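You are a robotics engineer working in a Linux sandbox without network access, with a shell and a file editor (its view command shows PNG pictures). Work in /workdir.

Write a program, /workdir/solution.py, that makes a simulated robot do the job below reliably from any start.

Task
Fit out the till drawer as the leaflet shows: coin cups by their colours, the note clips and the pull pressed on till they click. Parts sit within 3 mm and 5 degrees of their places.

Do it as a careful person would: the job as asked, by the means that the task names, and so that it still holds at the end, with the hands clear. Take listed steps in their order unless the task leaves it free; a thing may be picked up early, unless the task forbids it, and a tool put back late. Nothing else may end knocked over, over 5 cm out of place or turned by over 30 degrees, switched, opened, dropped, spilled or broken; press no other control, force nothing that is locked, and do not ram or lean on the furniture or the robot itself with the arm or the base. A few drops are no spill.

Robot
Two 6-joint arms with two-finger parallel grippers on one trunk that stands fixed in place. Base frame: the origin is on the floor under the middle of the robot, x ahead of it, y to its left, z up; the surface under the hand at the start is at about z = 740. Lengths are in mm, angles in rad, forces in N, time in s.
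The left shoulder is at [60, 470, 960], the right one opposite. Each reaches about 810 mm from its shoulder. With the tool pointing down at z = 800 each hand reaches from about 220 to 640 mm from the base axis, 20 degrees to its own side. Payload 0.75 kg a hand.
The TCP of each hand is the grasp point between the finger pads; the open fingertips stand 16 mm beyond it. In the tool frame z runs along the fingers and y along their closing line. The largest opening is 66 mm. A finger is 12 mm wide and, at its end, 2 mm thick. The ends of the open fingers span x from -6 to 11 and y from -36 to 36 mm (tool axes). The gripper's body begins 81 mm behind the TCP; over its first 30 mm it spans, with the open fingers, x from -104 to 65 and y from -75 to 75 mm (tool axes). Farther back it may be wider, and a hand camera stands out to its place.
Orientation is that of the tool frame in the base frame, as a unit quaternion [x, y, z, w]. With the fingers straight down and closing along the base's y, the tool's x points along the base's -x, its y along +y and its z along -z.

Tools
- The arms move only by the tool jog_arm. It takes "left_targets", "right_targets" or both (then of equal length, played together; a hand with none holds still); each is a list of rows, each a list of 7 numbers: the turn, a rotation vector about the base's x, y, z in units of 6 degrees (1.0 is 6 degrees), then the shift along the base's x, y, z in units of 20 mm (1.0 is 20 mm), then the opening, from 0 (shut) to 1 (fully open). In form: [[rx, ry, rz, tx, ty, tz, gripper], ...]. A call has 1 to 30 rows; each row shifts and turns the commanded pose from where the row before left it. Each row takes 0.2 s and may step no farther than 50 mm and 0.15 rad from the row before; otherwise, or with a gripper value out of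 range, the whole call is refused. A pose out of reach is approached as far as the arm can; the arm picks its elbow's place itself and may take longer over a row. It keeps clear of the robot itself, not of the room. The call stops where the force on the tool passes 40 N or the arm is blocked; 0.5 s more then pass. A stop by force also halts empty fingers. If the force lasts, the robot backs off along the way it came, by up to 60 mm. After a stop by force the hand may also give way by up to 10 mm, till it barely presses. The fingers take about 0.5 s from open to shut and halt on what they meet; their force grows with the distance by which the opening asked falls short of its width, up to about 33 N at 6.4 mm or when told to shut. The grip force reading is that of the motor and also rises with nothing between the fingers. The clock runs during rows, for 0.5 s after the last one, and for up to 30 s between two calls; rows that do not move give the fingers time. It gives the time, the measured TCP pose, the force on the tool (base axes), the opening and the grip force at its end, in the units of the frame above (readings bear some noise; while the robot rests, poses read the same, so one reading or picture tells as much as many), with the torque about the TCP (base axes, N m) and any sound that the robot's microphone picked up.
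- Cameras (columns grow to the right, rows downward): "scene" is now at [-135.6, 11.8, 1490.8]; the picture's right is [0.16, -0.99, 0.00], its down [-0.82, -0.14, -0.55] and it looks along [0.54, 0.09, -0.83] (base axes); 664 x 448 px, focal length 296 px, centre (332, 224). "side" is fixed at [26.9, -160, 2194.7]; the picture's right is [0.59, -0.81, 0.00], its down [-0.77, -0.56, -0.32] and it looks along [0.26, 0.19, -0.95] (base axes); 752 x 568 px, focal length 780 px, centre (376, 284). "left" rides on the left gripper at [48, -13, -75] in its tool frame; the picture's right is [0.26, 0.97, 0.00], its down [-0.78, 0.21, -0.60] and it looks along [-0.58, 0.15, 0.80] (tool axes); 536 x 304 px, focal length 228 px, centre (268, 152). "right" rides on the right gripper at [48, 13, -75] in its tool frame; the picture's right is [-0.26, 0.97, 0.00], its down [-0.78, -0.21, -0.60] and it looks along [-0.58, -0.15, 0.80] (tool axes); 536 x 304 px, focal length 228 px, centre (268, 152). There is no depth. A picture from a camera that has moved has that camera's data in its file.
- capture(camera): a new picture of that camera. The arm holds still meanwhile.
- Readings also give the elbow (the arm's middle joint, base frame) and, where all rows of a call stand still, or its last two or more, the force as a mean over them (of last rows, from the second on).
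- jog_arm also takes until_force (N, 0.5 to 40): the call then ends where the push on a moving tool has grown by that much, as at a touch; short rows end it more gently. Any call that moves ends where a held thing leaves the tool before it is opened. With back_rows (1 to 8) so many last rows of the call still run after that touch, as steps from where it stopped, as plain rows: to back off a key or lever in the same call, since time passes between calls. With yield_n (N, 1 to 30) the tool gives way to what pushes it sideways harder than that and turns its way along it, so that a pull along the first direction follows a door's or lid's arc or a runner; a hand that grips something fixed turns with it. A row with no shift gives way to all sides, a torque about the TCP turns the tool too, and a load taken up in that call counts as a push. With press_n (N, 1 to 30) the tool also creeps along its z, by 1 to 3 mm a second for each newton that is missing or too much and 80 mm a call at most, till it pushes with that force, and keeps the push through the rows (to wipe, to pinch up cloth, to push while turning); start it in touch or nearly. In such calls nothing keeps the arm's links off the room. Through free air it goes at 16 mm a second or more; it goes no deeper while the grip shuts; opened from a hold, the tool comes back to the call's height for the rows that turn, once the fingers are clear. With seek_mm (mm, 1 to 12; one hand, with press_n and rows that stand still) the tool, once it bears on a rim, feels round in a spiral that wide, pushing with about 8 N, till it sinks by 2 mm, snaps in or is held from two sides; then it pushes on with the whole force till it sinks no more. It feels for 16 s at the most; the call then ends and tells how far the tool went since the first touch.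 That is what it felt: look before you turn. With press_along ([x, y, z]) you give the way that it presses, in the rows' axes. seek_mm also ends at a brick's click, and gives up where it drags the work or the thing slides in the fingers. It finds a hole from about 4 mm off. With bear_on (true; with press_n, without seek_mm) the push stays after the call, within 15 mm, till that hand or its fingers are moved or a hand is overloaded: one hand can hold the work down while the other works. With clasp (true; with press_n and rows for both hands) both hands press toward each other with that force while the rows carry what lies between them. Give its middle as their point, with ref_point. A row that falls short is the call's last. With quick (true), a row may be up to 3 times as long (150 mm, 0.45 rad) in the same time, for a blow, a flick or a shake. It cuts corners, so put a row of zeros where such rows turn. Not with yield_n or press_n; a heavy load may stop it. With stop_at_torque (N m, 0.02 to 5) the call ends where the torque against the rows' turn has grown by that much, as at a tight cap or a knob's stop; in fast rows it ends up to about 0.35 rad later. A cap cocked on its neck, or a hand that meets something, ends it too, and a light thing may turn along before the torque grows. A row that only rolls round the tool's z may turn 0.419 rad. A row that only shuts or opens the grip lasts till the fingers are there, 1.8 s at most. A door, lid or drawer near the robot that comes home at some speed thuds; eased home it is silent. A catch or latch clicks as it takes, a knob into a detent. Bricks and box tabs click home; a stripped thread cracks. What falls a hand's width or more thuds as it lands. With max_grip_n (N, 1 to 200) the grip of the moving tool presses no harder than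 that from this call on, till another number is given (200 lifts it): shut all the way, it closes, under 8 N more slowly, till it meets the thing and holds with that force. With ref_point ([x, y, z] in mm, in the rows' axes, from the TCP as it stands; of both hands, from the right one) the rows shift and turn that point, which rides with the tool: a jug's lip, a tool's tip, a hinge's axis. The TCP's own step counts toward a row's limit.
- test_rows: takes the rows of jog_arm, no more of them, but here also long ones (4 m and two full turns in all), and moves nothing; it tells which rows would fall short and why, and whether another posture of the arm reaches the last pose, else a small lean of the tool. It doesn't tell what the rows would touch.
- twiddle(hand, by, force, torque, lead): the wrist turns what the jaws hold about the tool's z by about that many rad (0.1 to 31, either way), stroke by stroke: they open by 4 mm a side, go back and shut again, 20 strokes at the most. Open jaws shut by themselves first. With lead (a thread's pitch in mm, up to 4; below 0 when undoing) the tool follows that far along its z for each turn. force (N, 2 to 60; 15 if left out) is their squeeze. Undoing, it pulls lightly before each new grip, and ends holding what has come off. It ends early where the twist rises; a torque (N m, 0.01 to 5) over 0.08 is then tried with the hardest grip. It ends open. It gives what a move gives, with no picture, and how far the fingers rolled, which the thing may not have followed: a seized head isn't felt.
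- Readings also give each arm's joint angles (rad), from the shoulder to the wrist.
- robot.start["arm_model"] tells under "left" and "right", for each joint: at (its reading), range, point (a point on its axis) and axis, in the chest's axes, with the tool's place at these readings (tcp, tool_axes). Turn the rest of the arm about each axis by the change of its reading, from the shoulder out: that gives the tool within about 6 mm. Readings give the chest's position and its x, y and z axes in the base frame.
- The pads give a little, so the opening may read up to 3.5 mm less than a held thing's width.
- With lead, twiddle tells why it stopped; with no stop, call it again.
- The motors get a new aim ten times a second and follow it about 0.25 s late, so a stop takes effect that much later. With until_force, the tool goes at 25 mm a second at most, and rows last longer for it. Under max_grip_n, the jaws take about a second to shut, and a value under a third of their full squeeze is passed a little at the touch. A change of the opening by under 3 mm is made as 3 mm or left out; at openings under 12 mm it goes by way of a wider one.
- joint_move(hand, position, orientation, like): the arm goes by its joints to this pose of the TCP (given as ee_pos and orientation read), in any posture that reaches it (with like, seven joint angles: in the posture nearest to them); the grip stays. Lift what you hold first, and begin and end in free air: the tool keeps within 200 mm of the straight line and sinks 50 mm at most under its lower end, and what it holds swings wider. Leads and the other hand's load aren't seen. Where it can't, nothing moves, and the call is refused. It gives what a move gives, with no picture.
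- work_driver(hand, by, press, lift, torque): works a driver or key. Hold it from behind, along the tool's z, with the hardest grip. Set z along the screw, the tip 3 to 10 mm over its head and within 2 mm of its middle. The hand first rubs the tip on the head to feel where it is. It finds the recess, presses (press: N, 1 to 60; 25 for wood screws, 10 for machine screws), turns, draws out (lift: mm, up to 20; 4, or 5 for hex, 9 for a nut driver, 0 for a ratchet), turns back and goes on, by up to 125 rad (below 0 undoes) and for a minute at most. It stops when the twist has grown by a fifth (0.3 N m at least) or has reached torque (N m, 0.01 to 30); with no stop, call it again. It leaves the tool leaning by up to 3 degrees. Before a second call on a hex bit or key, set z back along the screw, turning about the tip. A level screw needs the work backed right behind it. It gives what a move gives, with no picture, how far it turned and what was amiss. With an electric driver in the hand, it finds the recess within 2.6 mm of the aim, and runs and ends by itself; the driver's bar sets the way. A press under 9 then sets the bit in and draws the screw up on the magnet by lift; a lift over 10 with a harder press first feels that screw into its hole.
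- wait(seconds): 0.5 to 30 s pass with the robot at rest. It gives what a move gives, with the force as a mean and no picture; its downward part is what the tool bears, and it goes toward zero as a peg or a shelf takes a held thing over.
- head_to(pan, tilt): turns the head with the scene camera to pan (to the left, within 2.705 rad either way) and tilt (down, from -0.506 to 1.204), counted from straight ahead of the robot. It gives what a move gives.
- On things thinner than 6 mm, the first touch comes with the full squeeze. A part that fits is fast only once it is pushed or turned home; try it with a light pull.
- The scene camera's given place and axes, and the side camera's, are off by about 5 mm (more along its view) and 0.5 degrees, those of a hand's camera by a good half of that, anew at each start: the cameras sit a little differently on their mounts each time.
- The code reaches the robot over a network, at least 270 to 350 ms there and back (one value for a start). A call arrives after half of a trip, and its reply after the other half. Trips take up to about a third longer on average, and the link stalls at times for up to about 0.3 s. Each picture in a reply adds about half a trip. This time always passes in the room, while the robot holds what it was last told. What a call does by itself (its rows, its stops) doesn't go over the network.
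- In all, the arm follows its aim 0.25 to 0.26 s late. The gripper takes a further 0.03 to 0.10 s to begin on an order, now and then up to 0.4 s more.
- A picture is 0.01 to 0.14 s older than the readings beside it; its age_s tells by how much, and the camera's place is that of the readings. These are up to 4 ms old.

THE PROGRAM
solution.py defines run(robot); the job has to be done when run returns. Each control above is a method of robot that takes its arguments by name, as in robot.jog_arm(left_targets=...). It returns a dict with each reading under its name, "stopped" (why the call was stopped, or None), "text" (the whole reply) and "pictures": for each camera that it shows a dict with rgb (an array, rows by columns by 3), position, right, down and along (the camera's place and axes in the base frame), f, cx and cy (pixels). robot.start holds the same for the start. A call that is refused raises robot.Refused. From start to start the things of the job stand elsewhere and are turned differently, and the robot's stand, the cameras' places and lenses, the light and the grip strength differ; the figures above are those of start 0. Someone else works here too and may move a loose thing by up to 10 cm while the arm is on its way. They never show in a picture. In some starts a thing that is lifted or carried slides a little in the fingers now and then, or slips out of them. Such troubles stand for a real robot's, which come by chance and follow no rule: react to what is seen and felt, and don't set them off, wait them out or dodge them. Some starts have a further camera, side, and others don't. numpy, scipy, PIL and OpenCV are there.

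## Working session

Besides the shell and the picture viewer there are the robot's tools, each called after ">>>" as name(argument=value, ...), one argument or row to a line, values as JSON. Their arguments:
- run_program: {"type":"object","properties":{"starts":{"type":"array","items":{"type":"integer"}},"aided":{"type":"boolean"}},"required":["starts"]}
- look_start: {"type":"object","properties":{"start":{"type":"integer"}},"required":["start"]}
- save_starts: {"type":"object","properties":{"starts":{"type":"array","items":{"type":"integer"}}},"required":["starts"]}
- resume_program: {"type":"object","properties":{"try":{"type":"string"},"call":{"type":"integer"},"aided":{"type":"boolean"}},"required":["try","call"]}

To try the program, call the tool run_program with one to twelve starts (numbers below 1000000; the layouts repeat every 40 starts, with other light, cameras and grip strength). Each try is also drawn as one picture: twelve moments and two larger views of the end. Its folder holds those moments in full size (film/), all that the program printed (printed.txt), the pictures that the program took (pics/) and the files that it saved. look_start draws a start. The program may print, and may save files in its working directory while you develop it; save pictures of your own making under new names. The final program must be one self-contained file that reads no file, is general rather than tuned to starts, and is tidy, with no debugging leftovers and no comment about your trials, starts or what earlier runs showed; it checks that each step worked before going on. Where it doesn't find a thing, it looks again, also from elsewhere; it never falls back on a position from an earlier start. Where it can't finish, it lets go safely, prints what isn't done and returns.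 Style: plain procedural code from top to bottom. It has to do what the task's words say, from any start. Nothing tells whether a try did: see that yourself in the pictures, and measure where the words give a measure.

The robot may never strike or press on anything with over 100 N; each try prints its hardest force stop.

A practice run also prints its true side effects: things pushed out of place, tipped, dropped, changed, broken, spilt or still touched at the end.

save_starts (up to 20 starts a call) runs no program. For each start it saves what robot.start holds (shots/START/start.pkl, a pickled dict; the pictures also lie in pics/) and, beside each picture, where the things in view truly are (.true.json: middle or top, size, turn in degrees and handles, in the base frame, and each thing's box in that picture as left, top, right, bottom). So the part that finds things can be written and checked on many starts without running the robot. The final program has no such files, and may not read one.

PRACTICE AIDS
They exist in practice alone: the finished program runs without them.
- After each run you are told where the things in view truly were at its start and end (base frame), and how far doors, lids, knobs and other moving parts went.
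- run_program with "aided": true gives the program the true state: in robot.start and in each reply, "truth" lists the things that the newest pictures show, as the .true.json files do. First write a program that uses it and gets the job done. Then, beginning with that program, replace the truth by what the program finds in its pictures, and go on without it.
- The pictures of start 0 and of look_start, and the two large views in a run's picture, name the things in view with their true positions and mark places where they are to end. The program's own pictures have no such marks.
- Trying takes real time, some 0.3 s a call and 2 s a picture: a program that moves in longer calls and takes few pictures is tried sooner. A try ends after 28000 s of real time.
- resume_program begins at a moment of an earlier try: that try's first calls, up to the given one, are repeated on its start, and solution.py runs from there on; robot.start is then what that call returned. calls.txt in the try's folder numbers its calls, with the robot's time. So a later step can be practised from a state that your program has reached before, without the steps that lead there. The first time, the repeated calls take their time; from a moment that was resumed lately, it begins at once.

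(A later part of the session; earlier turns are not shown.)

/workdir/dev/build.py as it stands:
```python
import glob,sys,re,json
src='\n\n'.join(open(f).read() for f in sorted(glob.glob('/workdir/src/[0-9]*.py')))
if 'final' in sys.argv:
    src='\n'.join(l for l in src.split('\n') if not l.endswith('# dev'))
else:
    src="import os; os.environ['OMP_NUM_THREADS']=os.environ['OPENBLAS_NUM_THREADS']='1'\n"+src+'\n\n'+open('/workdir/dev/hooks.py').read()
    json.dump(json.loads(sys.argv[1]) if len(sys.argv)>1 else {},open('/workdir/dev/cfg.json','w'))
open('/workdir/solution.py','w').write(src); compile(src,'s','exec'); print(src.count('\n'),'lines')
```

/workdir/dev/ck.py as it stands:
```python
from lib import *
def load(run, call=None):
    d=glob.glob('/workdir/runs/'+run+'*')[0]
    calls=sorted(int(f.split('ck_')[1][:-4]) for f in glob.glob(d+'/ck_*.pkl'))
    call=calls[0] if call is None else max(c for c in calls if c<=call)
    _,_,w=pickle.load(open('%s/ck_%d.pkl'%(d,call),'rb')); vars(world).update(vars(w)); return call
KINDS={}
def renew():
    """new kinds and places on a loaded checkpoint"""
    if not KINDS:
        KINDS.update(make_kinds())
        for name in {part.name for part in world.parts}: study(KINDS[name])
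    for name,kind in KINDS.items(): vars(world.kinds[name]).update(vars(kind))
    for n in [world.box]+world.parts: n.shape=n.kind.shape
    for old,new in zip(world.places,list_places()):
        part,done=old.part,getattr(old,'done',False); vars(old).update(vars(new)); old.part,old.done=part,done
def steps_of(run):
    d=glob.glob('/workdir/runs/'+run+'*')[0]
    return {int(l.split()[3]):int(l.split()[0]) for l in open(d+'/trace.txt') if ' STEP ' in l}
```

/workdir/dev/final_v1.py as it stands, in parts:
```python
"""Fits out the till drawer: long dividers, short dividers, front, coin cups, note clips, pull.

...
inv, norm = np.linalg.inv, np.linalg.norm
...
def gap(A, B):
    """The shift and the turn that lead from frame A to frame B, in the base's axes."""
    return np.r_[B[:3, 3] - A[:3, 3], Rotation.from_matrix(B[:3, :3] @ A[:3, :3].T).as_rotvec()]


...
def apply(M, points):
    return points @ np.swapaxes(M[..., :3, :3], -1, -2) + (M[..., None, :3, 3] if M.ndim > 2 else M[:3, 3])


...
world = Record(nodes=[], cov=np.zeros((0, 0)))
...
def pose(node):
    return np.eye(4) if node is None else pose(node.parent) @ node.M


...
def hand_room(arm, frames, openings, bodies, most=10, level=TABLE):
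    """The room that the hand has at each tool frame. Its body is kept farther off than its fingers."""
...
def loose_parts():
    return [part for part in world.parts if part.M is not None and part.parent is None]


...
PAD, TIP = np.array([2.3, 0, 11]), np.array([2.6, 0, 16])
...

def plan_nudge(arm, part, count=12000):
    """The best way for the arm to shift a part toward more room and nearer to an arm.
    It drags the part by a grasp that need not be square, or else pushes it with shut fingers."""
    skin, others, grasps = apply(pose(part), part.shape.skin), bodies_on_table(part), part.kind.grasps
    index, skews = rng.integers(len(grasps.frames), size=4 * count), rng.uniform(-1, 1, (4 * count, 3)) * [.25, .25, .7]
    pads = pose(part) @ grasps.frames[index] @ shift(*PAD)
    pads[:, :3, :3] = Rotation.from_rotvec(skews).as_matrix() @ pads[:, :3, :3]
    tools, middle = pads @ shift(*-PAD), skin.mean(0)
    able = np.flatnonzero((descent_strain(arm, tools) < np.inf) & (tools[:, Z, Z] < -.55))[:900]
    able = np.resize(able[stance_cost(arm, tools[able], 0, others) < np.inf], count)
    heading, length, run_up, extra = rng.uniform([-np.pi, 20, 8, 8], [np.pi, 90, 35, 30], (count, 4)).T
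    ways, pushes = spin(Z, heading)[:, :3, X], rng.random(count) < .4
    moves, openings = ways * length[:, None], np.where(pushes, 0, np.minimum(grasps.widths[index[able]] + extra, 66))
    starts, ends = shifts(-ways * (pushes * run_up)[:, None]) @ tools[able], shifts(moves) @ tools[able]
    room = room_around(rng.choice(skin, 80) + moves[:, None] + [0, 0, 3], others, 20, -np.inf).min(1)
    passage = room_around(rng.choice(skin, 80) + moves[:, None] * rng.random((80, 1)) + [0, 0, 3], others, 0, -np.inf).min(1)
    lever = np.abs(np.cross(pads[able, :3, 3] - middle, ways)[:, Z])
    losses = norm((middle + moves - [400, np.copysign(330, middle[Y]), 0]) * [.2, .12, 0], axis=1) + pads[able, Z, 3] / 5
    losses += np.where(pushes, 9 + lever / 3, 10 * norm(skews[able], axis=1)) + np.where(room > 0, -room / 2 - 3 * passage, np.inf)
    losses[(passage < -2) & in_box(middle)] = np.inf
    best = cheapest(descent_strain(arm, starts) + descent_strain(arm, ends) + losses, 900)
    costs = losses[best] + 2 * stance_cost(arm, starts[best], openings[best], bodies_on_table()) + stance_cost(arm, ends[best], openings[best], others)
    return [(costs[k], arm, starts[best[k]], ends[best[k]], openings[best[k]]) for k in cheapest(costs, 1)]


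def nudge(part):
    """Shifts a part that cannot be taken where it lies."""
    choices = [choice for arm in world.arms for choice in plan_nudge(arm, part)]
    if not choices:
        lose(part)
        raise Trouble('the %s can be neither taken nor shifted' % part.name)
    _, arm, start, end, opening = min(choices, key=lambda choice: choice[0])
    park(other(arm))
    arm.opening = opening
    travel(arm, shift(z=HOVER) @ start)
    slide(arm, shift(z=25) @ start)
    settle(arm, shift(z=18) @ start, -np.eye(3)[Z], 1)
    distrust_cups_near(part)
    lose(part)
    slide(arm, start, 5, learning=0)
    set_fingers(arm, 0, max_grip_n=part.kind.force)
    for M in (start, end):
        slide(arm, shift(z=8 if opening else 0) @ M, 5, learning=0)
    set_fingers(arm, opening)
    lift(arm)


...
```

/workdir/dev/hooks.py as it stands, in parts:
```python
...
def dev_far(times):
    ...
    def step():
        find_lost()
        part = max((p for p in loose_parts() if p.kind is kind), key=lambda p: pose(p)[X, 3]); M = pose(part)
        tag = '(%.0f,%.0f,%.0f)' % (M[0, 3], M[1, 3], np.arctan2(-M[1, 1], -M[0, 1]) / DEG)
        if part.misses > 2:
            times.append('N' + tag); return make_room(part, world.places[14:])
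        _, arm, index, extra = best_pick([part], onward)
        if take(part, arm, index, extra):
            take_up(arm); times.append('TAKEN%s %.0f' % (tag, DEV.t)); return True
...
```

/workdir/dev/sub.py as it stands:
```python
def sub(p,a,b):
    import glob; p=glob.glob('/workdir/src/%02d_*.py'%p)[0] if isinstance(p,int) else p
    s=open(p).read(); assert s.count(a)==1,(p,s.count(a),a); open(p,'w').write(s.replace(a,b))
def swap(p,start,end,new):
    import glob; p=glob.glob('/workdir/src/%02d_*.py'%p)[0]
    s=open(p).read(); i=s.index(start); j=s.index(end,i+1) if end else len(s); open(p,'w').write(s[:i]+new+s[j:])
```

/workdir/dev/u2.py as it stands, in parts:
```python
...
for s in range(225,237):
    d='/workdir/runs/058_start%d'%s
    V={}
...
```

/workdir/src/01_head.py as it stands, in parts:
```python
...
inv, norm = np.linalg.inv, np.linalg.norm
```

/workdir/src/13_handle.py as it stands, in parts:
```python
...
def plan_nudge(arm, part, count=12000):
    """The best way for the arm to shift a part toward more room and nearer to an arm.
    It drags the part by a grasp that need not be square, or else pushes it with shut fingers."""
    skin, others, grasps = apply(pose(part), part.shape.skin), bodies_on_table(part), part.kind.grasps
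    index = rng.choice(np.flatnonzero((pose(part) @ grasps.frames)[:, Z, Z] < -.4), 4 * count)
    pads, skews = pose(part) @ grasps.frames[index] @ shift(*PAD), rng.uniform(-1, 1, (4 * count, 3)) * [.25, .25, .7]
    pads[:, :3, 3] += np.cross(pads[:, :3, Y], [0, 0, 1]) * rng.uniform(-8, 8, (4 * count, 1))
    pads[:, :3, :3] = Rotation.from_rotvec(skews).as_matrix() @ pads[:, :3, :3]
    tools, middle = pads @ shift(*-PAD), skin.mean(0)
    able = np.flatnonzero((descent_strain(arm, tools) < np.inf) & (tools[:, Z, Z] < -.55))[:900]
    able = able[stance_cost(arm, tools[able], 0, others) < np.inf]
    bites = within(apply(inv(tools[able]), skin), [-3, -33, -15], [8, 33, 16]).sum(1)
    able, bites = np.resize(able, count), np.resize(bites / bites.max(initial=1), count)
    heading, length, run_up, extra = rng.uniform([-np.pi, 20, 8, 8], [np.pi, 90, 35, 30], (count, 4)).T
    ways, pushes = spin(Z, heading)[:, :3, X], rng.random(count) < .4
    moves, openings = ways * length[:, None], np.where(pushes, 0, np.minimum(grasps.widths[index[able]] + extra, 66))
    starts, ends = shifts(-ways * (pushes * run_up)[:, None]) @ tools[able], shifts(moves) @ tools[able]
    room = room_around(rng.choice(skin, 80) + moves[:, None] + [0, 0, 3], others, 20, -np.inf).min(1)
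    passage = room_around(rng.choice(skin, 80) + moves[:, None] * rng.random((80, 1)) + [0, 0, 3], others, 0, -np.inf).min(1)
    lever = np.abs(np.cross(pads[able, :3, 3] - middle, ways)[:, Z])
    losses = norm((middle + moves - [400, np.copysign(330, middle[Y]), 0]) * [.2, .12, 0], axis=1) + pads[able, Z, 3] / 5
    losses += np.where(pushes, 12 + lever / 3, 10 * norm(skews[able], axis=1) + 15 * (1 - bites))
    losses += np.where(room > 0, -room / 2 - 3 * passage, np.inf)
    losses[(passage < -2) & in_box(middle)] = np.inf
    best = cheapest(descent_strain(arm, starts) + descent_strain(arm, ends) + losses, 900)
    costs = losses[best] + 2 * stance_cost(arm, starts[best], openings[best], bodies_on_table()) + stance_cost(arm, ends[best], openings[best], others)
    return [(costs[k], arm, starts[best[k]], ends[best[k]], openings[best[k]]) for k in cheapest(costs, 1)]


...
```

```bash
cd /workdir/dev && python3 - <<'E'
from sub import *
sub(13,"""    able, bites = np.resize""","""    bites[hand_room(arm, tools[able], np.minimum(grasps.widths[index[able]] + 20, 66), [(part.shape, pose(part))], 1) < 0] = 0
    able, bites = np.resize""")
E
cat > u5.py <<'E'
from ck import *
from multiprocessing import Pool
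src=open('final_v1.py').read(); i=src.index('def plan_nudge'); exec(src[i:src.index('def nudge(')].replace('def plan_nudge','def old_nudge'))
def job(s):
    run='058_start%d'%s; load(run,steps_of(run)[-2]); out=[]
    for part in loose_parts():
        if part.name!='note clip' or pose(part)[2,3]>760: continue
        arm=world.arms[int(pose(part)[1,3]<0)]
        f=lambda P:[('%.0f'%c,round(o),apply(inv(pose(part))@st,PAD).round().tolist(),gap(st,e)[:2].round().tolist()) for _ in range(2) for c,a,st,e,o in P(arm,part)]
        out.append('%d %s\n   old %s\n   new %s'%(s,pose(part)[:2,3].round(),f(old_nudge),f(plan_nudge)))
    return '\n'.join(out)
with Pool(6) as p: print('\n'.join(p.map(job,[225,227,228,229,233,235])))
E
python3 u5.py
```

```text
225 [688. 192.]
   old [('198', 32, [0.0, -0.0, -11.0], [-64.0, 44.0]), ('196', 29, [0.0, 0.0, -11.0], [-69.0, 45.0])]
   new [('207', 34, [-0.0, -0.0, -5.0], [-69.0, 30.0]), ('208', 26, [-0.0, 0.0, -9.0], [-60.0, 23.0])]
225 [603. 161.]
   old [('190', 14, [-0.0, -36.0, -8.0], [31.0, 53.0]), ('191', 12, [0.0, -36.0, -8.0], [30.0, 71.0])]
   new [('197', 42, [-0.0, -1.0, 3.0], [34.0, 77.0]), ('195', 47, [0.0, 9.0, 3.0], [30.0, 62.0])]
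225 [479. 430.]
   old [('156', 13, [-0.0, -36.0, -8.0], [-61.0, -10.0]), ('153', 24, [-0.0, -36.0, -8.0], [-86.0, -10.0])]
   new [('162', 51, [0.0, 3.0, 3.0], [-53.0, 0.0]), ('160', 44, [0.0, -1.0, 3.0], [-79.0, -4.0])]
227 [629. 525.]
   old [('180', 23, [-0.0, -36.0, -8.0], [-77.0, 30.0]), ('180', 28, [0.0, 0.0, 16.0], [-77.0, 31.0])]
   new [('189', 42, [0.0, 0.0, 15.0], [-70.0, 18.0]), ('189', 35, [-0.0, 0.0, 16.0], [-72.0, 31.0])]
227 [604. 391.]
   old [('162', 27, [0.0, -60.0, -18.0], [-87.0, -9.0]), ('164', 29, [0.0, -60.0, -18.0], [-81.0, -4.0])]
   new [('174', 12, [0.0, -43.0, -11.0], [-86.0, 1.0]), ('170', 46, [0.0, 3.0, 3.0], [-79.0, -1.0])]
227 [697. 397.]
   old [('208', 33, [-0.0, -0.0, 16.0], [-5.0, 36.0]), ('207', 28, [-0.0, 0.0, 16.0], [-5.0, 28.0])]
   new [('213', 25, [-0.0, -0.0, 13.0], [-4.0, 41.0]), ('213', 43, [0.0, -0.0, 14.0], [-3.0, -33.0])]
228 [624. 144.]
   old [('206', 24, [0.0, -0.0, -10.0], [13.0, 19.0]), ('207', 26, [0.0, -0.0, -10.0], [27.0, 73.0])]
   new [('212', 43, [0.0, 2.0, 3.0], [16.0, 74.0]), ('213', 27, [-0.0, 0.0, -9.0], [15.0, 81.0])]
228 [679. 349.]
   old [('185', 25, [-0.0, -0.0, -11.0], [-70.0, 22.0]), ('185', 38, [-0.0, -0.0, -10.0], [-84.0, -1.0])]
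   new [('197', 25, [-0.0, -34.0, -8.0], [-90.0, 6.0]), ('197', 17, [0.0, -66.0, -21.0], [-86.0, -4.0])]
229 [616. 267.]
   old [('184', 26, [0.0, 0.0, 16.0], [-49.0, 75.0]), ('184', 13, [-0.0, -60.0, -18.0], [-49.0, 74.0])]
   new [('187', 43, [0.0, 4.0, 3.0], [-34.0, 69.0]), ('190', 46, [0.0, -3.0, 3.0], [-42.0, 70.0])]
229 [556.  73.]
   old [('192', 30, [0.0, -0.0, -11.0], [32.0, 57.0]), ('192', 18, [-0.0, -60.0, -18.0], [29.0, 61.0])]
   new [('199', 0, [0.0, 33.0, -18.0], [48.0, 83.0]), ('201', 0, [0.0, 25.0, -14.0], [42.0, 75.0])]
229 [506. 187.]
   old [('167', 13, [-0.0, -60.0, -18.0], [-74.0, 8.0]), ('167', 14, [-0.0, -36.0, -8.0], [-45.0, 1.0])]
   new [('177', 16, [0.0, -38.0, -9.0], [-50.0, -12.0]), ('177', 14, [0.0, -64.0, -20.0], [-82.0, 6.0])]
233 [644. 338.]
   old [('180', 37, [-0.0, 0.0, -10.0], [-77.0, 30.0]), ('180', 40, [-0.0, 0.0, -10.0], [-84.0, 12.0])]
   new [('191', 27, [-0.0, 0.0, -10.0], [-74.0, 23.0]), ('192', 44, [-0.0, 0.0, -3.0], [-64.0, 14.0])]
233 [734. 210.]
   old []
   new [('243', 38, [-0.0, -0.0, -3.0], [-14.0, 26.0])]
```

```bash
cd /workdir/dev && python3 - <<'E'
from sub import *
sub(13,"12 + lever / 3","17 + lever / 3")
sub('hooks.py',"key=lambda p: pose(p)[X, 3])","key=lambda p: norm(pose(p)[:2, 3] - [60, 470]) * (pose(p)[Z, 3] < 762))")
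E
cd .. && python3 dev/build.py '{"limit":500,"farclip":1}'
```

```text
2984 lines
```

>>> run_program(
  starts=[313,353,393,433,473,513,553,593,308,348,305,309],
  aided=true,
)

```text
start 313: the program ran to its end; ended at 363 s after 146 calls; force stops 0; side effects: none; picture: runs/061_start313/film.png
truly, at the start (base frame, mm): till drawer box middle [613.0, -66.0, 767.0], turned 102.0 degrees; long divider middle [539.0, -322.0, 757.0], turned 0.0 degrees; long divider middle [539.0, -360.0, 757.0], turned 0.0 degrees; short divider middle [548.0, -398.0, 757.0], turned 0.0 degrees; short divider middle [539.0, -436.0, 757.0], turned 0.0 degrees; short divider middle [539.0, -474.0, 757.0], turned 0.0 degrees; oak front middle [539.0, -279.0, 767.0], turned -180.0 degrees; coin cup middle [528.0, 287.0, 760.0], turned 122.0 degrees; coin cup middle [427.0, 381.0, 760.0], turned 91.0 degrees; coin cup middle [502.0, 151.0, 760.0], turned -94.0 degrees; coin cup middle [399.0, 192.0, 760.0], turned -78.0 degrees; coin cup middle [513.0, 421.0, 760.0], turned 139.0 degrees; coin cup middle [397.0, 288.0, 760.0], turned -58.0 degrees; coin cup middle [405.0, 16.0, 760.0], turned 116.0 degrees; coin cup middle [394.0, 134.0, 760.0], turned -105.0 degrees; brass pull middle [421.0, -71.0, 748.0], turned -99.0 degrees
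truly, at the end (base frame, mm): till drawer box middle [643.0, -73.0, 767.0], turned 101.0 degrees; long divider middle [539.0, -322.0, 757.0], turned 0.0 degrees; long divider middle [539.0, -360.0, 757.0], turned 0.0 degrees; short divider middle [548.0, -398.0, 757.0], turned 0.0 degrees; short divider middle [539.0, -436.0, 757.0], turned 0.0 degrees; short divider middle [539.0, -474.0, 757.0], turned 0.0 degrees; oak front middle [539.0, -279.0, 767.0], turned -180.0 degrees; coin cup middle [528.0, 287.0, 760.0], turned 122.0 degrees; coin cup middle [427.0, 381.0, 760.0], turned 91.0 degrees; coin cup middle [502.0, 151.0, 760.0], turned -94.0 degrees; coin cup middle [399.0, 192.0, 760.0], turned -78.0 degrees; coin cup middle [513.0, 421.0, 760.0], turned 139.0 degrees; coin cup middle [397.0, 288.0, 760.0], turned -58.0 degrees; coin cup middle [405.0, 16.0, 760.0], turned 116.0 degrees; coin cup middle [394.0, 134.0, 760.0], turned -105.0 degrees; brass pull middle [421.0, -71.0, 748.0], turned -99.0 degrees
SURVEY t=209 b 5 d 4 d 4 d? 4 d 3 d? 3 f 3 c 8 c 8 c 6 c 6 c 9 c 7 c 5 c 7 p 6 unknown: []
N(734,210,27) N(737,241,51) N(736,240,51) N(736,240,51) N(736,240,51) N(737,240,51)

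start 353: the program ran to its end; ended at 331 s after 126 calls; force stops 0; side effects: none; picture: runs/061_start353/film.png
truly, at the start (base frame, mm): till drawer box middle [613.0, -66.0, 767.0], turned 102.0 degrees; long divider middle [539.0, -322.0, 757.0], turned 0.0 degrees; long divider middle [539.0, -360.0, 757.0], turned 0.0 degrees; short divider middle [548.0, -398.0, 757.0], turned 0.0 degrees; short divider middle [539.0, -436.0, 757.0], turned 0.0 degrees; short divider middle [539.0, -474.0, 757.0], turned 0.0 degrees; oak front middle [539.0, -279.0, 767.0], turned -180.0 degrees; coin cup middle [528.0, 287.0, 760.0], turned 122.0 degrees; coin cup middle [427.0, 381.0, 760.0], turned 91.0 degrees; coin cup middle [502.0, 151.0, 760.0], turned -94.0 degrees; coin cup middle [399.0, 192.0, 760.0], turned -78.0 degrees; coin cup middle [513.0, 421.0, 760.0], turned 139.0 degrees; coin cup middle [397.0, 288.0, 760.0], turned -58.0 degrees; coin cup middle [405.0, 16.0, 760.0], turned 116.0 degrees; coin cup middle [394.0, 134.0, 760.0], turned -105.0 degrees; brass pull middle [421.0, -71.0, 748.0], turned -99.0 degrees
truly, at the end (base frame, mm): till drawer box middle [613.0, -66.0, 767.0], turned 102.0 degrees; long divider middle [539.0, -322.0, 757.0], turned 0.0 degrees; long divider middle [539.0, -360.0, 757.0], turned 0.0 degrees; short divider middle [548.0, -398.0, 757.0], turned 0.0 degrees; short divider middle [539.0, -436.0, 757.0], turned 0.0 degrees; short divider middle [539.0, -474.0, 757.0], turned 0.0 degrees; oak front middle [539.0, -279.0, 767.0], turned -180.0 degrees; coin cup middle [528.0, 287.0, 760.0], turned 122.0 degrees; coin cup middle [427.0, 381.0, 760.0], turned 91.0 degrees; coin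 cup middle [502.0, 151.0, 760.0], turned -94.0 degrees; coin cup middle [399.0, 192.0, 760.0], turned -78.0 degrees; coin cup middle [513.0, 421.0, 760.0], turned 139.0 degrees; coin cup middle [397.0, 288.0, 760.0], turned -58.0 degrees; coin cup middle [405.0, 16.0, 760.0], turned 116.0 degrees; coin cup middle [394.0, 134.0, 760.0], turned -105.0 degrees; brass pull middle [421.0, -71.0, 748.0], turned -99.0 degrees
SURVEY t=168 b 6 d 3 d 3 d? 3 d? 3 d? 3 f 4 c 7 c 8 c 6 c 7 c 10 c 7 c 5 c 7 p 5 unknown: []
N(734,209,27) N(734,209,28) N(734,209,27) N(740,240,47) N(740,240,47) N(740,240,47)

start 393: the program ran to its end; ended at 317 s after 121 calls; force stops 0; side effects: none; picture: runs/061_start393/film.png
truly, at the start (base frame, mm): till drawer box middle [613.0, -66.0, 767.0], turned 102.0 degrees; long divider middle [539.0, -322.0, 757.0], turned 0.0 degrees; long divider middle [539.0, -360.0, 757.0], turned 0.0 degrees; short divider middle [548.0, -398.0, 757.0], turned 0.0 degrees; short divider middle [539.0, -436.0, 757.0], turned 0.0 degrees; short divider middle [539.0, -474.0, 757.0], turned 0.0 degrees; oak front middle [539.0, -279.0, 767.0], turned -180.0 degrees; coin cup middle [528.0, 287.0, 760.0], turned 122.0 degrees; coin cup middle [427.0, 381.0, 760.0], turned 91.0 degrees; coin cup middle [502.0, 151.0, 760.0], turned -94.0 degrees; coin cup middle [399.0, 192.0, 760.0], turned -78.0 degrees; coin cup middle [513.0, 421.0, 760.0], turned 139.0 degrees; coin cup middle [397.0, 288.0, 760.0], turned -58.0 degrees; coin cup middle [405.0, 16.0, 760.0], turned 116.0 degrees; coin cup middle [394.0, 134.0, 760.0], turned -105.0 degrees; brass pull middle [421.0, -71.0, 748.0], turned -99.0 degrees
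truly, at the end (base frame, mm): till drawer box middle [613.0, -66.0, 767.0], turned 102.0 degrees; long divider middle [539.0, -322.0, 757.0], turned 0.0 degrees; long divider middle [539.0, -360.0, 757.0], turned 0.0 degrees; short divider middle [548.0, -398.0, 757.0], turned 0.0 degrees; short divider middle [539.0, -436.0, 757.0], turned 0.0 degrees; short divider middle [539.0, -474.0, 757.0], turned 0.0 degrees; oak front middle [539.0, -279.0, 767.0], turned -180.0 degrees; coin cup middle [528.0, 287.0, 760.0], turned 122.0 degrees; coin cup middle [427.0, 381.0, 760.0], turned 91.0 degrees; coin cup middle [502.0, 151.0, 760.0], turned -94.0 degrees; coin cup middle [399.0, 192.0, 760.0], turned -78.0 degrees; coin cup middle [513.0, 421.0, 760.0], turned 139.0 degrees; coin cup middle [397.0, 288.0, 760.0], turned -58.0 degrees; coin cup middle [405.0, 16.0, 760.0], turned 116.0 degrees; coin cup middle [394.0, 134.0, 760.0], turned -105.0 degrees; brass pull middle [421.0, -71.0, 748.0], turned -99.0 degrees
SURVEY t=145 b 6 d 3 d 3 d? 4 d? 3 d 7 f? 4 c 7 c 8 c 6 c 6 c 9 c 7 c 5 c 6 p 4 unknown: []
N(734,208,27) N(740,244,61) N(741,244,61) N(740,243,61) N(741,244,61) N(740,244,60)

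start 433: the program ran to its end; ended at 339 s after 135 calls; force stops 0; side effects: till clip2 is still touched; picture: runs/061_start433/film.png
truly, at the start (base frame, mm): till drawer box middle [613.0, -66.0, 767.0], turned 102.0 degrees; long divider middle [539.0, -322.0, 757.0], turned 0.0 degrees; long divider middle [539.0, -360.0, 757.0], turned 0.0 degrees; short divider middle [548.0, -398.0, 757.0], turned 0.0 degrees; short divider middle [539.0, -436.0, 757.0], turned 0.0 degrees; short divider middle [539.0, -474.0, 757.0], turned 0.0 degrees; oak front middle [539.0, -279.0, 767.0], turned -180.0 degrees; coin cup middle [528.0, 287.0, 760.0], turned 122.0 degrees; coin cup middle [427.0, 381.0, 760.0], turned 91.0 degrees; coin cup middle [502.0, 151.0, 760.0], turned -94.0 degrees; coin cup middle [399.0, 192.0, 760.0], turned -78.0 degrees; coin cup middle [513.0, 421.0, 760.0], turned 139.0 degrees; coin cup middle [397.0, 288.0, 760.0], turned -58.0 degrees; coin cup middle [405.0, 16.0, 760.0], turned 116.0 degrees; coin cup middle [394.0, 134.0, 760.0], turned -105.0 degrees; brass pull middle [421.0, -71.0, 748.0], turned -99.0 degrees
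truly, at the end (base frame, mm): till drawer box middle [613.0, -66.0, 767.0], turned 102.0 degrees; long divider middle [539.0, -322.0, 757.0], turned 0.0 degrees; long divider middle [539.0, -360.0, 757.0], turned 0.0 degrees; short divider middle [548.0, -398.0, 757.0], turned 0.0 degrees; short divider middle [539.0, -436.0, 757.0], turned 0.0 degrees; short divider middle [539.0, -474.0, 757.0], turned 0.0 degrees; oak front middle [539.0, -279.0, 767.0], turned -180.0 degrees; coin cup middle [528.0, 287.0, 760.0], turned 122.0 degrees; coin cup middle [427.0, 381.0, 760.0], turned 91.0 degrees; coin cup middle [502.0, 151.0, 760.0], turned -94.0 degrees; coin cup middle [399.0, 192.0, 760.0], turned -78.0 degrees; coin cup middle [513.0, 421.0, 760.0], turned 139.0 degrees; coin cup middle [397.0, 288.0, 760.0], turned -58.0 degrees; coin cup middle [405.0, 16.0, 760.0], turned 116.0 degrees; coin cup middle [394.0, 134.0, 760.0], turned -105.0 degrees; brass pull middle [421.0, -71.0, 748.0], turned -99.0 degrees
SURVEY t=161 b 6 d 4 d 3 d? 4 d 4 d 4 f? 4 c 9 c 9 c 7 c 7 c 10 c 8 c 6 c 7 p 5 unknown: []
N(735,209,27) N(739,257,71) N(759,308,106) TAKEN(740,393,127) 338

start 473: the program ran to its end; ended at 331 s after 126 calls; force stops 0; side effects: none; picture: runs/061_start473/film.png
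truly, at the start (base frame, mm): till drawer box middle [613.0, -66.0, 767.0], turned 102.0 degrees; long divider middle [539.0, -322.0, 757.0], turned 0.0 degrees; long divider middle [539.0, -360.0, 757.0], turned 0.0 degrees; short divider middle [548.0, -398.0, 757.0], turned 0.0 degrees; short divider middle [539.0, -436.0, 757.0], turned 0.0 degrees; short divider middle [539.0, -474.0, 757.0], turned 0.0 degrees; oak front middle [539.0, -279.0, 767.0], turned -180.0 degrees; coin cup middle [528.0, 287.0, 760.0], turned 122.0 degrees; coin cup middle [427.0, 381.0, 760.0], turned 91.0 degrees; coin cup middle [502.0, 151.0, 760.0], turned -94.0 degrees; coin cup middle [399.0, 192.0, 760.0], turned -78.0 degrees; coin cup middle [513.0, 421.0, 760.0], turned 139.0 degrees; coin cup middle [397.0, 288.0, 760.0], turned -58.0 degrees; coin cup middle [405.0, 16.0, 760.0], turned 116.0 degrees; coin cup middle [394.0, 134.0, 760.0], turned -105.0 degrees; brass pull middle [421.0, -71.0, 748.0], turned -99.0 degrees
truly, at the end (base frame, mm): till drawer box middle [613.0, -66.0, 767.0], turned 102.0 degrees; long divider middle [539.0, -322.0, 757.0], turned 0.0 degrees; long divider middle [539.0, -360.0, 757.0], turned 0.0 degrees; short divider middle [548.0, -398.0, 757.0], turned 0.0 degrees; short divider middle [539.0, -436.0, 757.0], turned 0.0 degrees; short divider middle [539.0, -474.0, 757.0], turned 0.0 degrees; oak front middle [539.0, -279.0, 767.0], turned -180.0 degrees; coin cup middle [528.0, 287.0, 760.0], turned 122.0 degrees; coin cup middle [427.0, 381.0, 760.0], turned 91.0 degrees; coin cup middle [502.0, 151.0, 760.0], turned -94.0 degrees; coin cup middle [399.0, 192.0, 760.0], turned -78.0 degrees; coin cup middle [513.0, 421.0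, 760.0], turned 139.0 degrees; coin cup middle [397.0, 288.0, 760.0], turned -58.0 degrees; coin cup middle [405.0, 16.0, 760.0], turned 116.0 degrees; coin cup middle [394.0, 134.0, 760.0], turned -105.0 degrees; brass pull middle [421.0, -71.0, 748.0], turned -99.0 degrees
SURVEY t=166 b 6 d 3 d 4 d? 4 d? 3 d 3 f 3 c 8 c 8 c 6 c 6 c 9 c 7 c 5 c 7 p 5 unknown: []
N(734,210,27) N(739,242,60) N(739,242,60) N(739,241,60) N(740,242,60) N(740,242,60)

start 513: the program ran to its end; ended at 243 s after 104 calls; force stops 0; side effects: till clip2 is still touched; picture: runs/061_start513/film.png
truly, at the start (base frame, mm): till drawer box middle [613.0, -66.0, 767.0], turned 102.0 degrees; long divider middle [539.0, -322.0, 757.0], turned 0.0 degrees; long divider middle [539.0, -360.0, 757.0], turned 0.0 degrees; short divider middle [548.0, -398.0, 757.0], turned 0.0 degrees; short divider middle [539.0, -436.0, 757.0], turned 0.0 degrees; short divider middle [539.0, -474.0, 757.0], turned 0.0 degrees; oak front middle [539.0, -279.0, 767.0], turned -180.0 degrees; coin cup middle [528.0, 287.0, 760.0], turned 122.0 degrees; coin cup middle [427.0, 381.0, 760.0], turned 91.0 degrees; coin cup middle [502.0, 151.0, 760.0], turned -94.0 degrees; coin cup middle [399.0, 192.0, 760.0], turned -78.0 degrees; coin cup middle [513.0, 421.0, 760.0], turned 139.0 degrees; coin cup middle [397.0, 288.0, 760.0], turned -58.0 degrees; coin cup middle [405.0, 16.0, 760.0], turned 116.0 degrees; coin cup middle [394.0, 134.0, 760.0], turned -105.0 degrees; brass pull middle [421.0, -71.0, 748.0], turned -99.0 degrees
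truly, at the end (base frame, mm): till drawer box middle [613.0, -66.0, 767.0], turned 102.0 degrees; long divider middle [539.0, -322.0, 757.0], turned 0.0 degrees; long divider middle [539.0, -360.0, 757.0], turned 0.0 degrees; short divider middle [548.0, -398.0, 757.0], turned 0.0 degrees; short divider middle [539.0, -436.0, 757.0], turned 0.0 degrees; short divider middle [539.0, -474.0, 757.0], turned 0.0 degrees; oak front middle [539.0, -279.0, 767.0], turned -180.0 degrees; coin cup middle [528.0, 287.0, 760.0], turned 122.0 degrees; coin cup middle [427.0, 381.0, 760.0], turned 91.0 degrees; coin cup middle [502.0, 151.0, 760.0], turned -94.0 degrees; coin cup middle [399.0, 192.0, 760.0], turned -78.0 degrees; coin cup middle [513.0, 421.0, 760.0], turned 139.0 degrees; coin cup middle [397.0, 288.0, 760.0], turned -58.0 degrees; coin cup middle [405.0, 16.0, 760.0], turned 116.0 degrees; coin cup middle [394.0, 134.0, 760.0], turned -105.0 degrees; brass pull middle [421.0, -71.0, 748.0], turned -99.0 degrees
SURVEY t=154 b 6 d 3 d 5 d? 4 d? 3 d? 3 f 3 c 8 c 8 c 6 c 6 c 9 c 7 c 5 c 7 p 5 unknown: []
N(734,209,27) N(729,302,14) TAKEN(714,387,5) 242

start 553: the program ran to its end; ended at 326 s after 124 calls; force stops 0; side effects: none; picture: runs/061_start553/film.png
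truly, at the start (base frame, mm): till drawer box middle [613.0, -66.0, 767.0], turned 102.0 degrees; long divider middle [539.0, -322.0, 757.0], turned 0.0 degrees; long divider middle [539.0, -360.0, 757.0], turned 0.0 degrees; short divider middle [548.0, -398.0, 757.0], turned 0.0 degrees; short divider middle [539.0, -436.0, 757.0], turned 0.0 degrees; short divider middle [539.0, -474.0, 757.0], turned 0.0 degrees; oak front middle [539.0, -279.0, 767.0], turned -180.0 degrees; coin cup middle [528.0, 287.0, 760.0], turned 122.0 degrees; coin cup middle [427.0, 381.0, 760.0], turned 91.0 degrees; coin cup middle [502.0, 151.0, 760.0], turned -94.0 degrees; coin cup middle [399.0, 192.0, 760.0], turned -78.0 degrees; coin cup middle [513.0, 421.0, 760.0], turned 139.0 degrees; coin cup middle [397.0, 288.0, 760.0], turned -58.0 degrees; coin cup middle [405.0, 16.0, 760.0], turned 116.0 degrees; coin cup middle [394.0, 134.0, 760.0], turned -105.0 degrees; brass pull middle [421.0, -71.0, 748.0], turned -99.0 degrees
truly, at the end (base frame, mm): till drawer box middle [613.0, -66.0, 767.0], turned 102.0 degrees; long divider middle [539.0, -322.0, 757.0], turned 0.0 degrees; long divider middle [539.0, -360.0, 757.0], turned 0.0 degrees; short divider middle [548.0, -398.0, 757.0], turned 0.0 degrees; short divider middle [539.0, -436.0, 757.0], turned 0.0 degrees; short divider middle [539.0, -474.0, 757.0], turned 0.0 degrees; oak front middle [539.0, -279.0, 767.0], turned -180.0 degrees; coin cup middle [528.0, 287.0, 760.0], turned 122.0 degrees; coin cup middle [427.0, 381.0, 760.0], turned 91.0 degrees; coin cup middle [502.0, 151.0, 760.0], turned -94.0 degrees; coin cup middle [399.0, 192.0, 760.0], turned -78.0 degrees; coin cup middle [513.0, 421.0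, 760.0], turned 139.0 degrees; coin cup middle [397.0, 288.0, 760.0], turned -58.0 degrees; coin cup middle [405.0, 16.0, 760.0], turned 116.0 degrees; coin cup middle [394.0, 134.0, 760.0], turned -105.0 degrees; brass pull middle [421.0, -71.0, 748.0], turned -99.0 degrees
SURVEY t=159 b 5 d 3 d 3 d 3 d? 3 d? 3 f? 3 c 8 c 8 c 6 c 6 c 9 c 7 c 5 c 6 p 5 unknown: []
N(733,208,27) N(740,238,62) N(740,238,62) N(740,238,62) N(739,238,61) N(739,238,62)

start 593: the program ran to its end; ended at 312 s after 119 calls; force stops 0; side effects: none; picture: runs/061_start593/film.png
truly, at the start (base frame, mm): till drawer box middle [613.0, -66.0, 767.0], turned 102.0 degrees; long divider middle [539.0, -322.0, 757.0], turned 0.0 degrees; long divider middle [539.0, -360.0, 757.0], turned 0.0 degrees; short divider middle [548.0, -398.0, 757.0], turned 0.0 degrees; short divider middle [539.0, -436.0, 757.0], turned 0.0 degrees; short divider middle [539.0, -474.0, 757.0], turned 0.0 degrees; oak front middle [539.0, -279.0, 767.0], turned -180.0 degrees; coin cup middle [528.0, 287.0, 760.0], turned 122.0 degrees; coin cup middle [427.0, 381.0, 760.0], turned 91.0 degrees; coin cup middle [502.0, 151.0, 760.0], turned -94.0 degrees; coin cup middle [399.0, 192.0, 760.0], turned -78.0 degrees; coin cup middle [513.0, 421.0, 760.0], turned 139.0 degrees; coin cup middle [397.0, 288.0, 760.0], turned -58.0 degrees; coin cup middle [405.0, 16.0, 760.0], turned 116.0 degrees; coin cup middle [394.0, 134.0, 760.0], turned -105.0 degrees; brass pull middle [421.0, -71.0, 748.0], turned -99.0 degrees
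truly, at the end (base frame, mm): till drawer box middle [613.0, -66.0, 767.0], turned 102.0 degrees; long divider middle [539.0, -322.0, 757.0], turned 0.0 degrees; long divider middle [539.0, -360.0, 757.0], turned 0.0 degrees; short divider middle [548.0, -398.0, 757.0], turned 0.0 degrees; short divider middle [539.0, -436.0, 757.0], turned 0.0 degrees; short divider middle [539.0, -474.0, 757.0], turned 0.0 degrees; oak front middle [539.0, -279.0, 767.0], turned -180.0 degrees; coin cup middle [528.0, 287.0, 760.0], turned 122.0 degrees; coin cup middle [427.0, 381.0, 760.0], turned 91.0 degrees; coin cup middle [502.0, 151.0, 760.0], turned -94.0 degrees; coin cup middle [399.0, 192.0, 760.0], turned -78.0 degrees; coin cup middle [513.0, 421.0, 760.0], turned 139.0 degrees; coin cup middle [397.0, 288.0, 760.0], turned -58.0 degrees; coin cup middle [405.0, 16.0, 760.0], turned 116.0 degrees; coin cup middle [394.0, 134.0, 760.0], turned -105.0 degrees; brass pull middle [421.0, -71.0, 748.0], turned -99.0 degrees
SURVEY t=150 b 6 d 3 d 3 d? 4 d? 3 d? 3 f 4 c 7 c 7 c 6 c 6 c 8 c 7 c 5 c 6 p 5 unknown: []
N(734,210,27) N(750,263,62) N(756,202,63) N(757,203,63) N(757,203,63) N(757,204,63)

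start 308: the program ran to its end; ended at 211 s after 95 calls; force stops 0; side effects: till clip2 is still touched; picture: runs/061_start308/film.png
truly, at the start (base frame, mm): till drawer box middle [490.0, -132.0, 767.0], turned -97.0 degrees; long divider middle [428.0, -358.0, 757.0], turned -2.0 degrees; long divider middle [427.0, -396.0, 757.0], turned -2.0 degrees; short divider middle [425.0, -434.0, 757.0], turned -2.0 degrees; short divider middle [424.0, -472.0, 757.0], turned -2.0 degrees; short divider middle [422.0, -510.0, 757.0], turned -2.0 degrees; oak front middle [430.0, -315.0, 767.0], turned 178.0 degrees; coin cup middle [406.0, 259.0, 760.0], turned -99.0 degrees; coin cup middle [374.0, 345.0, 760.0], turned 68.0 degrees; coin cup middle [413.0, 124.0, 760.0], turned -130.0 degrees; coin cup middle [348.0, 190.0, 760.0], turned -85.0 degrees; coin cup middle [419.0, 432.0, 760.0], turned 12.0 degrees; coin cup middle [296.0, 253.0, 760.0], turned -86.0 degrees; coin cup middle [309.0, 103.0, 760.0], turned -99.0 degrees; coin cup middle [504.0, 173.0, 760.0], turned 81.0 degrees; brass pull middle [303.0, 12.0, 748.0], turned -74.0 degrees
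truly, at the end (base frame, mm): till drawer box middle [490.0, -132.0, 767.0], turned -97.0 degrees; long divider middle [428.0, -358.0, 757.0], turned -2.0 degrees; long divider middle [427.0, -396.0, 757.0], turned -2.0 degrees; short divider middle [425.0, -434.0, 757.0], turned -2.0 degrees; short divider middle [424.0, -472.0, 757.0], turned -2.0 degrees; short divider middle [422.0, -510.0, 757.0], turned -2.0 degrees; oak front middle [430.0, -315.0, 767.0], turned 178.0 degrees; coin cup middle [406.0, 259.0, 760.0], turned -99.0 degrees; coin cup middle [374.0, 345.0, 760.0], turned 68.0 degrees; coin cup middle [413.0, 124.0, 760.0], turned -130.0 degrees; coin cup middle [348.0, 190.0, 760.0], turned -85.0 degrees; coin cup middle [419.0, 432.0, 760.0], turned 12.0 degrees; coin cup middle [296.0, 253.0, 760.0], turned -86.0 degrees; coin cup middle [309.0, 103.0, 760.0], turned -99.0 degrees; coin cup middle [504.0, 173.0, 760.0], turned 81.0 degrees; brass pull middle [303.0, 12.0, 748.0], turned -74.0 degrees
SURVEY t=141 b 4 d 6 d 6 d? 6 d? 6 d 7 f? 5 c 3 c 4 c 4 c 4 c 4 c 3 c 4 c 4 p 4 unknown: []
N(625,144,45) TAKEN(662,210,51) 211

start 348: the program ran to its end; ended at 237 s after 96 calls; force stops 0; side effects: till clip2 is still touched; picture: runs/061_start348/film.png
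truly, at the start (base frame, mm): till drawer box middle [490.0, -132.0, 767.0], turned -97.0 degrees; long divider middle [428.0, -358.0, 757.0], turned -2.0 degrees; long divider middle [427.0, -396.0, 757.0], turned -2.0 degrees; short divider middle [425.0, -434.0, 757.0], turned -2.0 degrees; short divider middle [424.0, -472.0, 757.0], turned -2.0 degrees; short divider middle [422.0, -510.0, 757.0], turned -2.0 degrees; oak front middle [430.0, -315.0, 767.0], turned 178.0 degrees; coin cup middle [406.0, 259.0, 760.0], turned -99.0 degrees; coin cup middle [374.0, 346.0, 760.0], turned 68.0 degrees; coin cup middle [413.0, 124.0, 760.0], turned -130.0 degrees; coin cup middle [348.0, 190.0, 760.0], turned -85.0 degrees; coin cup middle [419.0, 432.0, 760.0], turned 12.0 degrees; coin cup middle [296.0, 253.0, 760.0], turned -86.0 degrees; coin cup middle [309.0, 103.0, 760.0], turned -99.0 degrees; coin cup middle [504.0, 173.0, 760.0], turned 81.0 degrees; brass pull middle [303.0, 12.0, 748.0], turned -74.0 degrees
truly, at the end (base frame, mm): till drawer box middle [490.0, -132.0, 767.0], turned -97.0 degrees; long divider middle [428.0, -358.0, 757.0], turned -2.0 degrees; long divider middle [427.0, -396.0, 757.0], turned -2.0 degrees; short divider middle [425.0, -434.0, 757.0], turned -2.0 degrees; short divider middle [424.0, -472.0, 757.0], turned -2.0 degrees; short divider middle [422.0, -510.0, 757.0], turned -2.0 degrees; oak front middle [430.0, -315.0, 767.0], turned 178.0 degrees; coin cup middle [406.0, 259.0, 760.0], turned -99.0 degrees; coin cup middle [374.0, 346.0, 760.0], turned 68.0 degrees; coin cup middle [413.0, 124.0, 760.0], turned -130.0 degrees; coin cup middle [348.0, 190.0, 760.0], turned -85.0 degrees; coin cup middle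 [419.0, 432.0, 760.0], turned 12.0 degrees; coin cup middle [296.0, 253.0, 760.0], turned -86.0 degrees; coin cup middle [309.0, 103.0, 760.0], turned -99.0 degrees; coin cup middle [504.0, 173.0, 760.0], turned 81.0 degrees; brass pull middle [303.0, 12.0, 748.0], turned -74.0 degrees
SURVEY t=152 b 3 d 5 d 4 d? 4 d? 4 d? 5 f? 3 c 4 c 3 c 3 c 3 c 3 c 2 c 3 c 3 p 2 unknown: []
N(624,143,45) TAKEN(644,225,45) 237

start 305: the program ran to its end; ended at 170 s after 81 calls; force stops 0; side effects: till clip1 is still touched; picture: runs/061_start305/film.png
truly, at the start (base frame, mm): till drawer box middle [491.0, -101.0, 767.0], turned -87.0 degrees; long divider middle [452.0, -325.0, 757.0], turned 4.0 degrees; long divider middle [455.0, -362.0, 757.0], turned 4.0 degrees; short divider middle [458.0, -400.0, 757.0], turned 4.0 degrees; short divider middle [461.0, -438.0, 757.0], turned 4.0 degrees; short divider middle [463.0, -476.0, 757.0], turned 4.0 degrees; oak front middle [449.0, -282.0, 767.0], turned -176.0 degrees; coin cup middle [359.0, 290.0, 760.0], turned -98.0 degrees; coin cup middle [306.0, 367.0, 760.0], turned -160.0 degrees; coin cup middle [477.0, 149.0, 760.0], turned -54.0 degrees; coin cup middle [390.0, 117.0, 760.0], turned -112.0 degrees; coin cup middle [376.0, 366.0, 760.0], turned -126.0 degrees; coin cup middle [281.0, 282.0, 760.0], turned 38.0 degrees; coin cup middle [301.0, 130.0, 760.0], turned -132.0 degrees; coin cup middle [292.0, 203.0, 760.0], turned -74.0 degrees; brass pull middle [320.0, -139.0, 748.0], turned -116.0 degrees
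truly, at the end (base frame, mm): till drawer box middle [491.0, -101.0, 767.0], turned -87.0 degrees; long divider middle [452.0, -325.0, 757.0], turned 4.0 degrees; long divider middle [455.0, -362.0, 757.0], turned 4.0 degrees; short divider middle [458.0, -400.0, 757.0], turned 4.0 degrees; short divider middle [461.0, -438.0, 757.0], turned 4.0 degrees; short divider middle [463.0, -476.0, 757.0], turned 4.0 degrees; oak front middle [449.0, -282.0, 767.0], turned -176.0 degrees; coin cup middle [359.0, 290.0, 760.0], turned -98.0 degrees; coin cup middle [306.0, 367.0, 760.0], turned -160.0 degrees; coin cup middle [477.0, 149.0, 760.0], turned -54.0 degrees; coin cup middle [390.0, 117.0, 760.0], turned -112.0 degrees; coin cup middle [376.0, 366.0, 760.0], turned -126.0 degrees; coin cup middle [281.0, 282.0, 760.0], turned 38.0 degrees; coin cup middle [301.0, 130.0, 760.0], turned -132.0 degrees; coin cup middle [292.0, 203.0, 760.0], turned -74.0 degrees; brass pull middle [320.0, -139.0, 748.0], turned -116.0 degrees
SURVEY t=141 b 4 d 6 d 6 d? 5 d 5 d 6 f? 6 c 4 c 5 c 4 c 4 c 5 c 4 c 4 c 4 p 4 unknown: []
TAKEN(689,192,51) 170

start 309: the program ran to its end; ended at 173 s after 78 calls; force stops 0; side effects: till clip3 is still touched; picture: runs/061_start309/film.png
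truly, at the start (base frame, mm): till drawer box middle [450.0, -124.0, 767.0], turned 7.0 degrees; long divider middle [374.0, -365.0, 757.0], turned -2.0 degrees; long divider middle [373.0, -403.0, 757.0], turned -2.0 degrees; short divider middle [372.0, -441.0, 757.0], turned -2.0 degrees; short divider middle [370.0, -479.0, 757.0], turned -2.0 degrees; short divider middle [369.0, -517.0, 757.0], turned -2.0 degrees; oak front middle [376.0, -323.0, 767.0], turned 178.0 degrees; coin cup middle [382.0, 282.0, 760.0], turned -135.0 degrees; coin cup middle [263.0, 362.0, 760.0], turned 91.0 degrees; coin cup middle [392.0, 69.0, 760.0], turned 10.0 degrees; coin cup middle [258.0, 182.0, 760.0], turned 44.0 degrees; coin cup middle [376.0, 362.0, 760.0], turned 30.0 degrees; coin cup middle [298.0, 293.0, 760.0], turned -111.0 degrees; coin cup middle [308.0, 102.0, 760.0], turned -111.0 degrees; coin cup middle [356.0, 178.0, 760.0], turned -119.0 degrees; brass pull middle [235.0, -130.0, 748.0], turned -73.0 degrees
truly, at the end (base frame, mm): till drawer box middle [450.0, -124.0, 767.0], turned 7.0 degrees; long divider middle [374.0, -365.0, 757.0], turned -2.0 degrees; long divider middle [373.0, -403.0, 757.0], turned -2.0 degrees; short divider middle [372.0, -441.0, 757.0], turned -2.0 degrees; short divider middle [370.0, -479.0, 757.0], turned -2.0 degrees; short divider middle [369.0, -517.0, 757.0], turned -2.0 degrees; oak front middle [376.0, -323.0, 767.0], turned 178.0 degrees; coin cup middle [382.0, 282.0, 760.0], turned -135.0 degrees; coin cup middle [263.0, 362.0, 760.0], turned 91.0 degrees; coin cup middle [392.0, 69.0, 760.0], turned 10.0 degrees; coin cup middle [258.0, 182.0, 760.0], turned 44.0 degrees; coin cup middle [376.0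, 362.0, 760.0], turned 30.0 degrees; coin cup middle [298.0, 293.0, 760.0], turned -111.0 degrees; coin cup middle [308.0, 102.0, 760.0], turned -111.0 degrees; coin cup middle [356.0, 178.0, 760.0], turned -119.0 degrees; brass pull middle [235.0, -130.0, 748.0], turned -73.0 degrees
SURVEY t=156 b 6 d 5 d 2 d 5 d 4 d 5 f 4 c 9 c 8 c 7 c 7 c 9 c 8 c 7 c 7 p 5 unknown: []
TAKEN(557,73,73) 173
```

```bash
cd /workdir && cp dev/final_v1.py solution.py; for d in runs/061_*; do echo == $d; awk '/STEP -2/{f=1} f' $d/trace.txt | grep "NUDGE\|nudge\|CRASH\|TROUBLE\|closed\|LIMIT" | grep -v "no way to take" | cut -c1-130; done
```

```text
== runs/061_start305
72 154 TROUBLE the fingers met something on the way to the note clip
80 168 closed left note clip 16.4 15.3
== runs/061_start308
67 145 MARK NUDGE [35. 66.  0.] 35.98 [0.03 0.35 3.  ]
74 165 nudge grip 28.6
76 170 nudge end 28.6
94 209 closed left note clip 16.4 15.4
== runs/061_start309
77 171 closed left note clip 2.7 1.9
== runs/061_start313
90 214 MARK NUDGE [-2. 31.  0.] 35.0 [-0.01 -0.   -5.43]
97 234 nudge grip 17.5
99 238 nudge end 17.2
109 258 TROUBLE the note clip can be neither taken nor shifted
118 282 TROUBLE the note clip can be neither taken nor shifted
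127 310 TROUBLE the note clip can be neither taken nor shifted
136 333 TROUBLE the note clip can be neither taken nor shifted
145 356 TROUBLE the note clip can be neither taken nor shifted
== runs/061_start348
66 157 MARK NUDGE [18. 79.  0.] 49.55 [ 0.01 -2.32  3.  ]
73 180 nudge grip 29.6
75 186 nudge end 29.6
95 235 closed left note clip 16.4 15.5
== runs/061_start353
70 172 TROUBLE the note clip can be neither taken nor shifted
79 196 TROUBLE the note clip can be neither taken nor shifted
88 227 MARK NUDGE [ 1. 30.  0.] 37.07 [-0.    0.   -7.25]
95 249 nudge grip 17.0
97 253 nudge end 16.8
107 276 TROUBLE the note clip can be neither taken nor shifted
116 302 TROUBLE the note clip can be neither taken nor shifted
125 324 TROUBLE the note clip can be neither taken nor shifted
== runs/061_start393
64 150 MARK NUDGE [ 0. 34.  0.] 36.08 [-0.01  0.   -4.84]
71 171 nudge grip 18.0
73 176 nudge end 16.3
84 205 TROUBLE the note clip can be neither taken nor shifted
93 230 TROUBLE the note clip can be neither taken nor shifted
102 256 TROUBLE the note clip can be neither taken nor shifted
111 283 TROUBLE the note clip can be neither taken nor shifted
120 311 TROUBLE the note clip can be neither taken nor shifted
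== runs/061_start433
69 165 MARK NUDGE [-7. 44.  0.] 44.68 [-0.01  0.   -3.43]
76 185 nudge grip 16.3
78 189 nudge end 16.3
88 212 MARK NUDGE [-1. 47.  0.] 26.76 [  0.02 -39.21  -9.64]
95 236 nudge grip 2.1
97 240 nudge end 2.1
109 269 MARK NUDGE [-28.  75.   0.] 26.83 [  0.08 -42.25 -10.91]
117 301 nudge grip 2.5
119 307 nudge end 2.5
134 336 closed left note clip 2.7 1.8
== runs/061_start473
71 171 MARK NUDGE [ 0. 28.  0.] 40.26 [-0.02  0.   -4.35]
78 194 nudge grip 17.9
80 198 nudge end 16.1
90 221 TROUBLE the note clip can be neither taken nor shifted
98 244 TROUBLE the note clip can be neither taken nor shifted
107 269 TROUBLE the note clip can be neither taken nor shifted
116 294 TROUBLE the note clip can be neither taken nor shifted
125 324 TROUBLE the note clip can be neither taken nor shifted
== runs/061_start513
78 178 MARK NUDGE [-18.  86.   0.] 35.96 [ 0.04 -2.04  3.  ]
85 199 nudge grip 28.1
87 205 nudge end 27.4
103 240 closed left note clip 27.0 25.8
== runs/061_start553
68 164 MARK NUDGE [ 1. 31.  0.] 35.93 [-0.03 -0.   -4.65]
75 186 nudge grip 16.6
77 191 nudge end 16.2
87 216 TROUBLE the note clip can be neither taken nor shifted
96 246 TROUBLE the note clip can be neither taken nor shifted
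105 270 TROUBLE the note clip can be neither taken nor shifted
114 294 TROUBLE the note clip can be neither taken nor shifted
123 319 TROUBLE the note clip can be neither taken nor shifted
== runs/061_start593
65 155 MARK NUDGE [-1. 30.  0.] 42.86 [  0.     0.   -11.92]
72 177 nudge grip 2.4
74 181 nudge end 2.4
92 222 TROUBLE the note clip can be neither taken nor shifted
100 250 TROUBLE the note clip can be neither taken nor shifted
109 278 TROUBLE the note clip can be neither taken nor shifted
118 305 TROUBLE the note clip can be neither taken nor shifted
```

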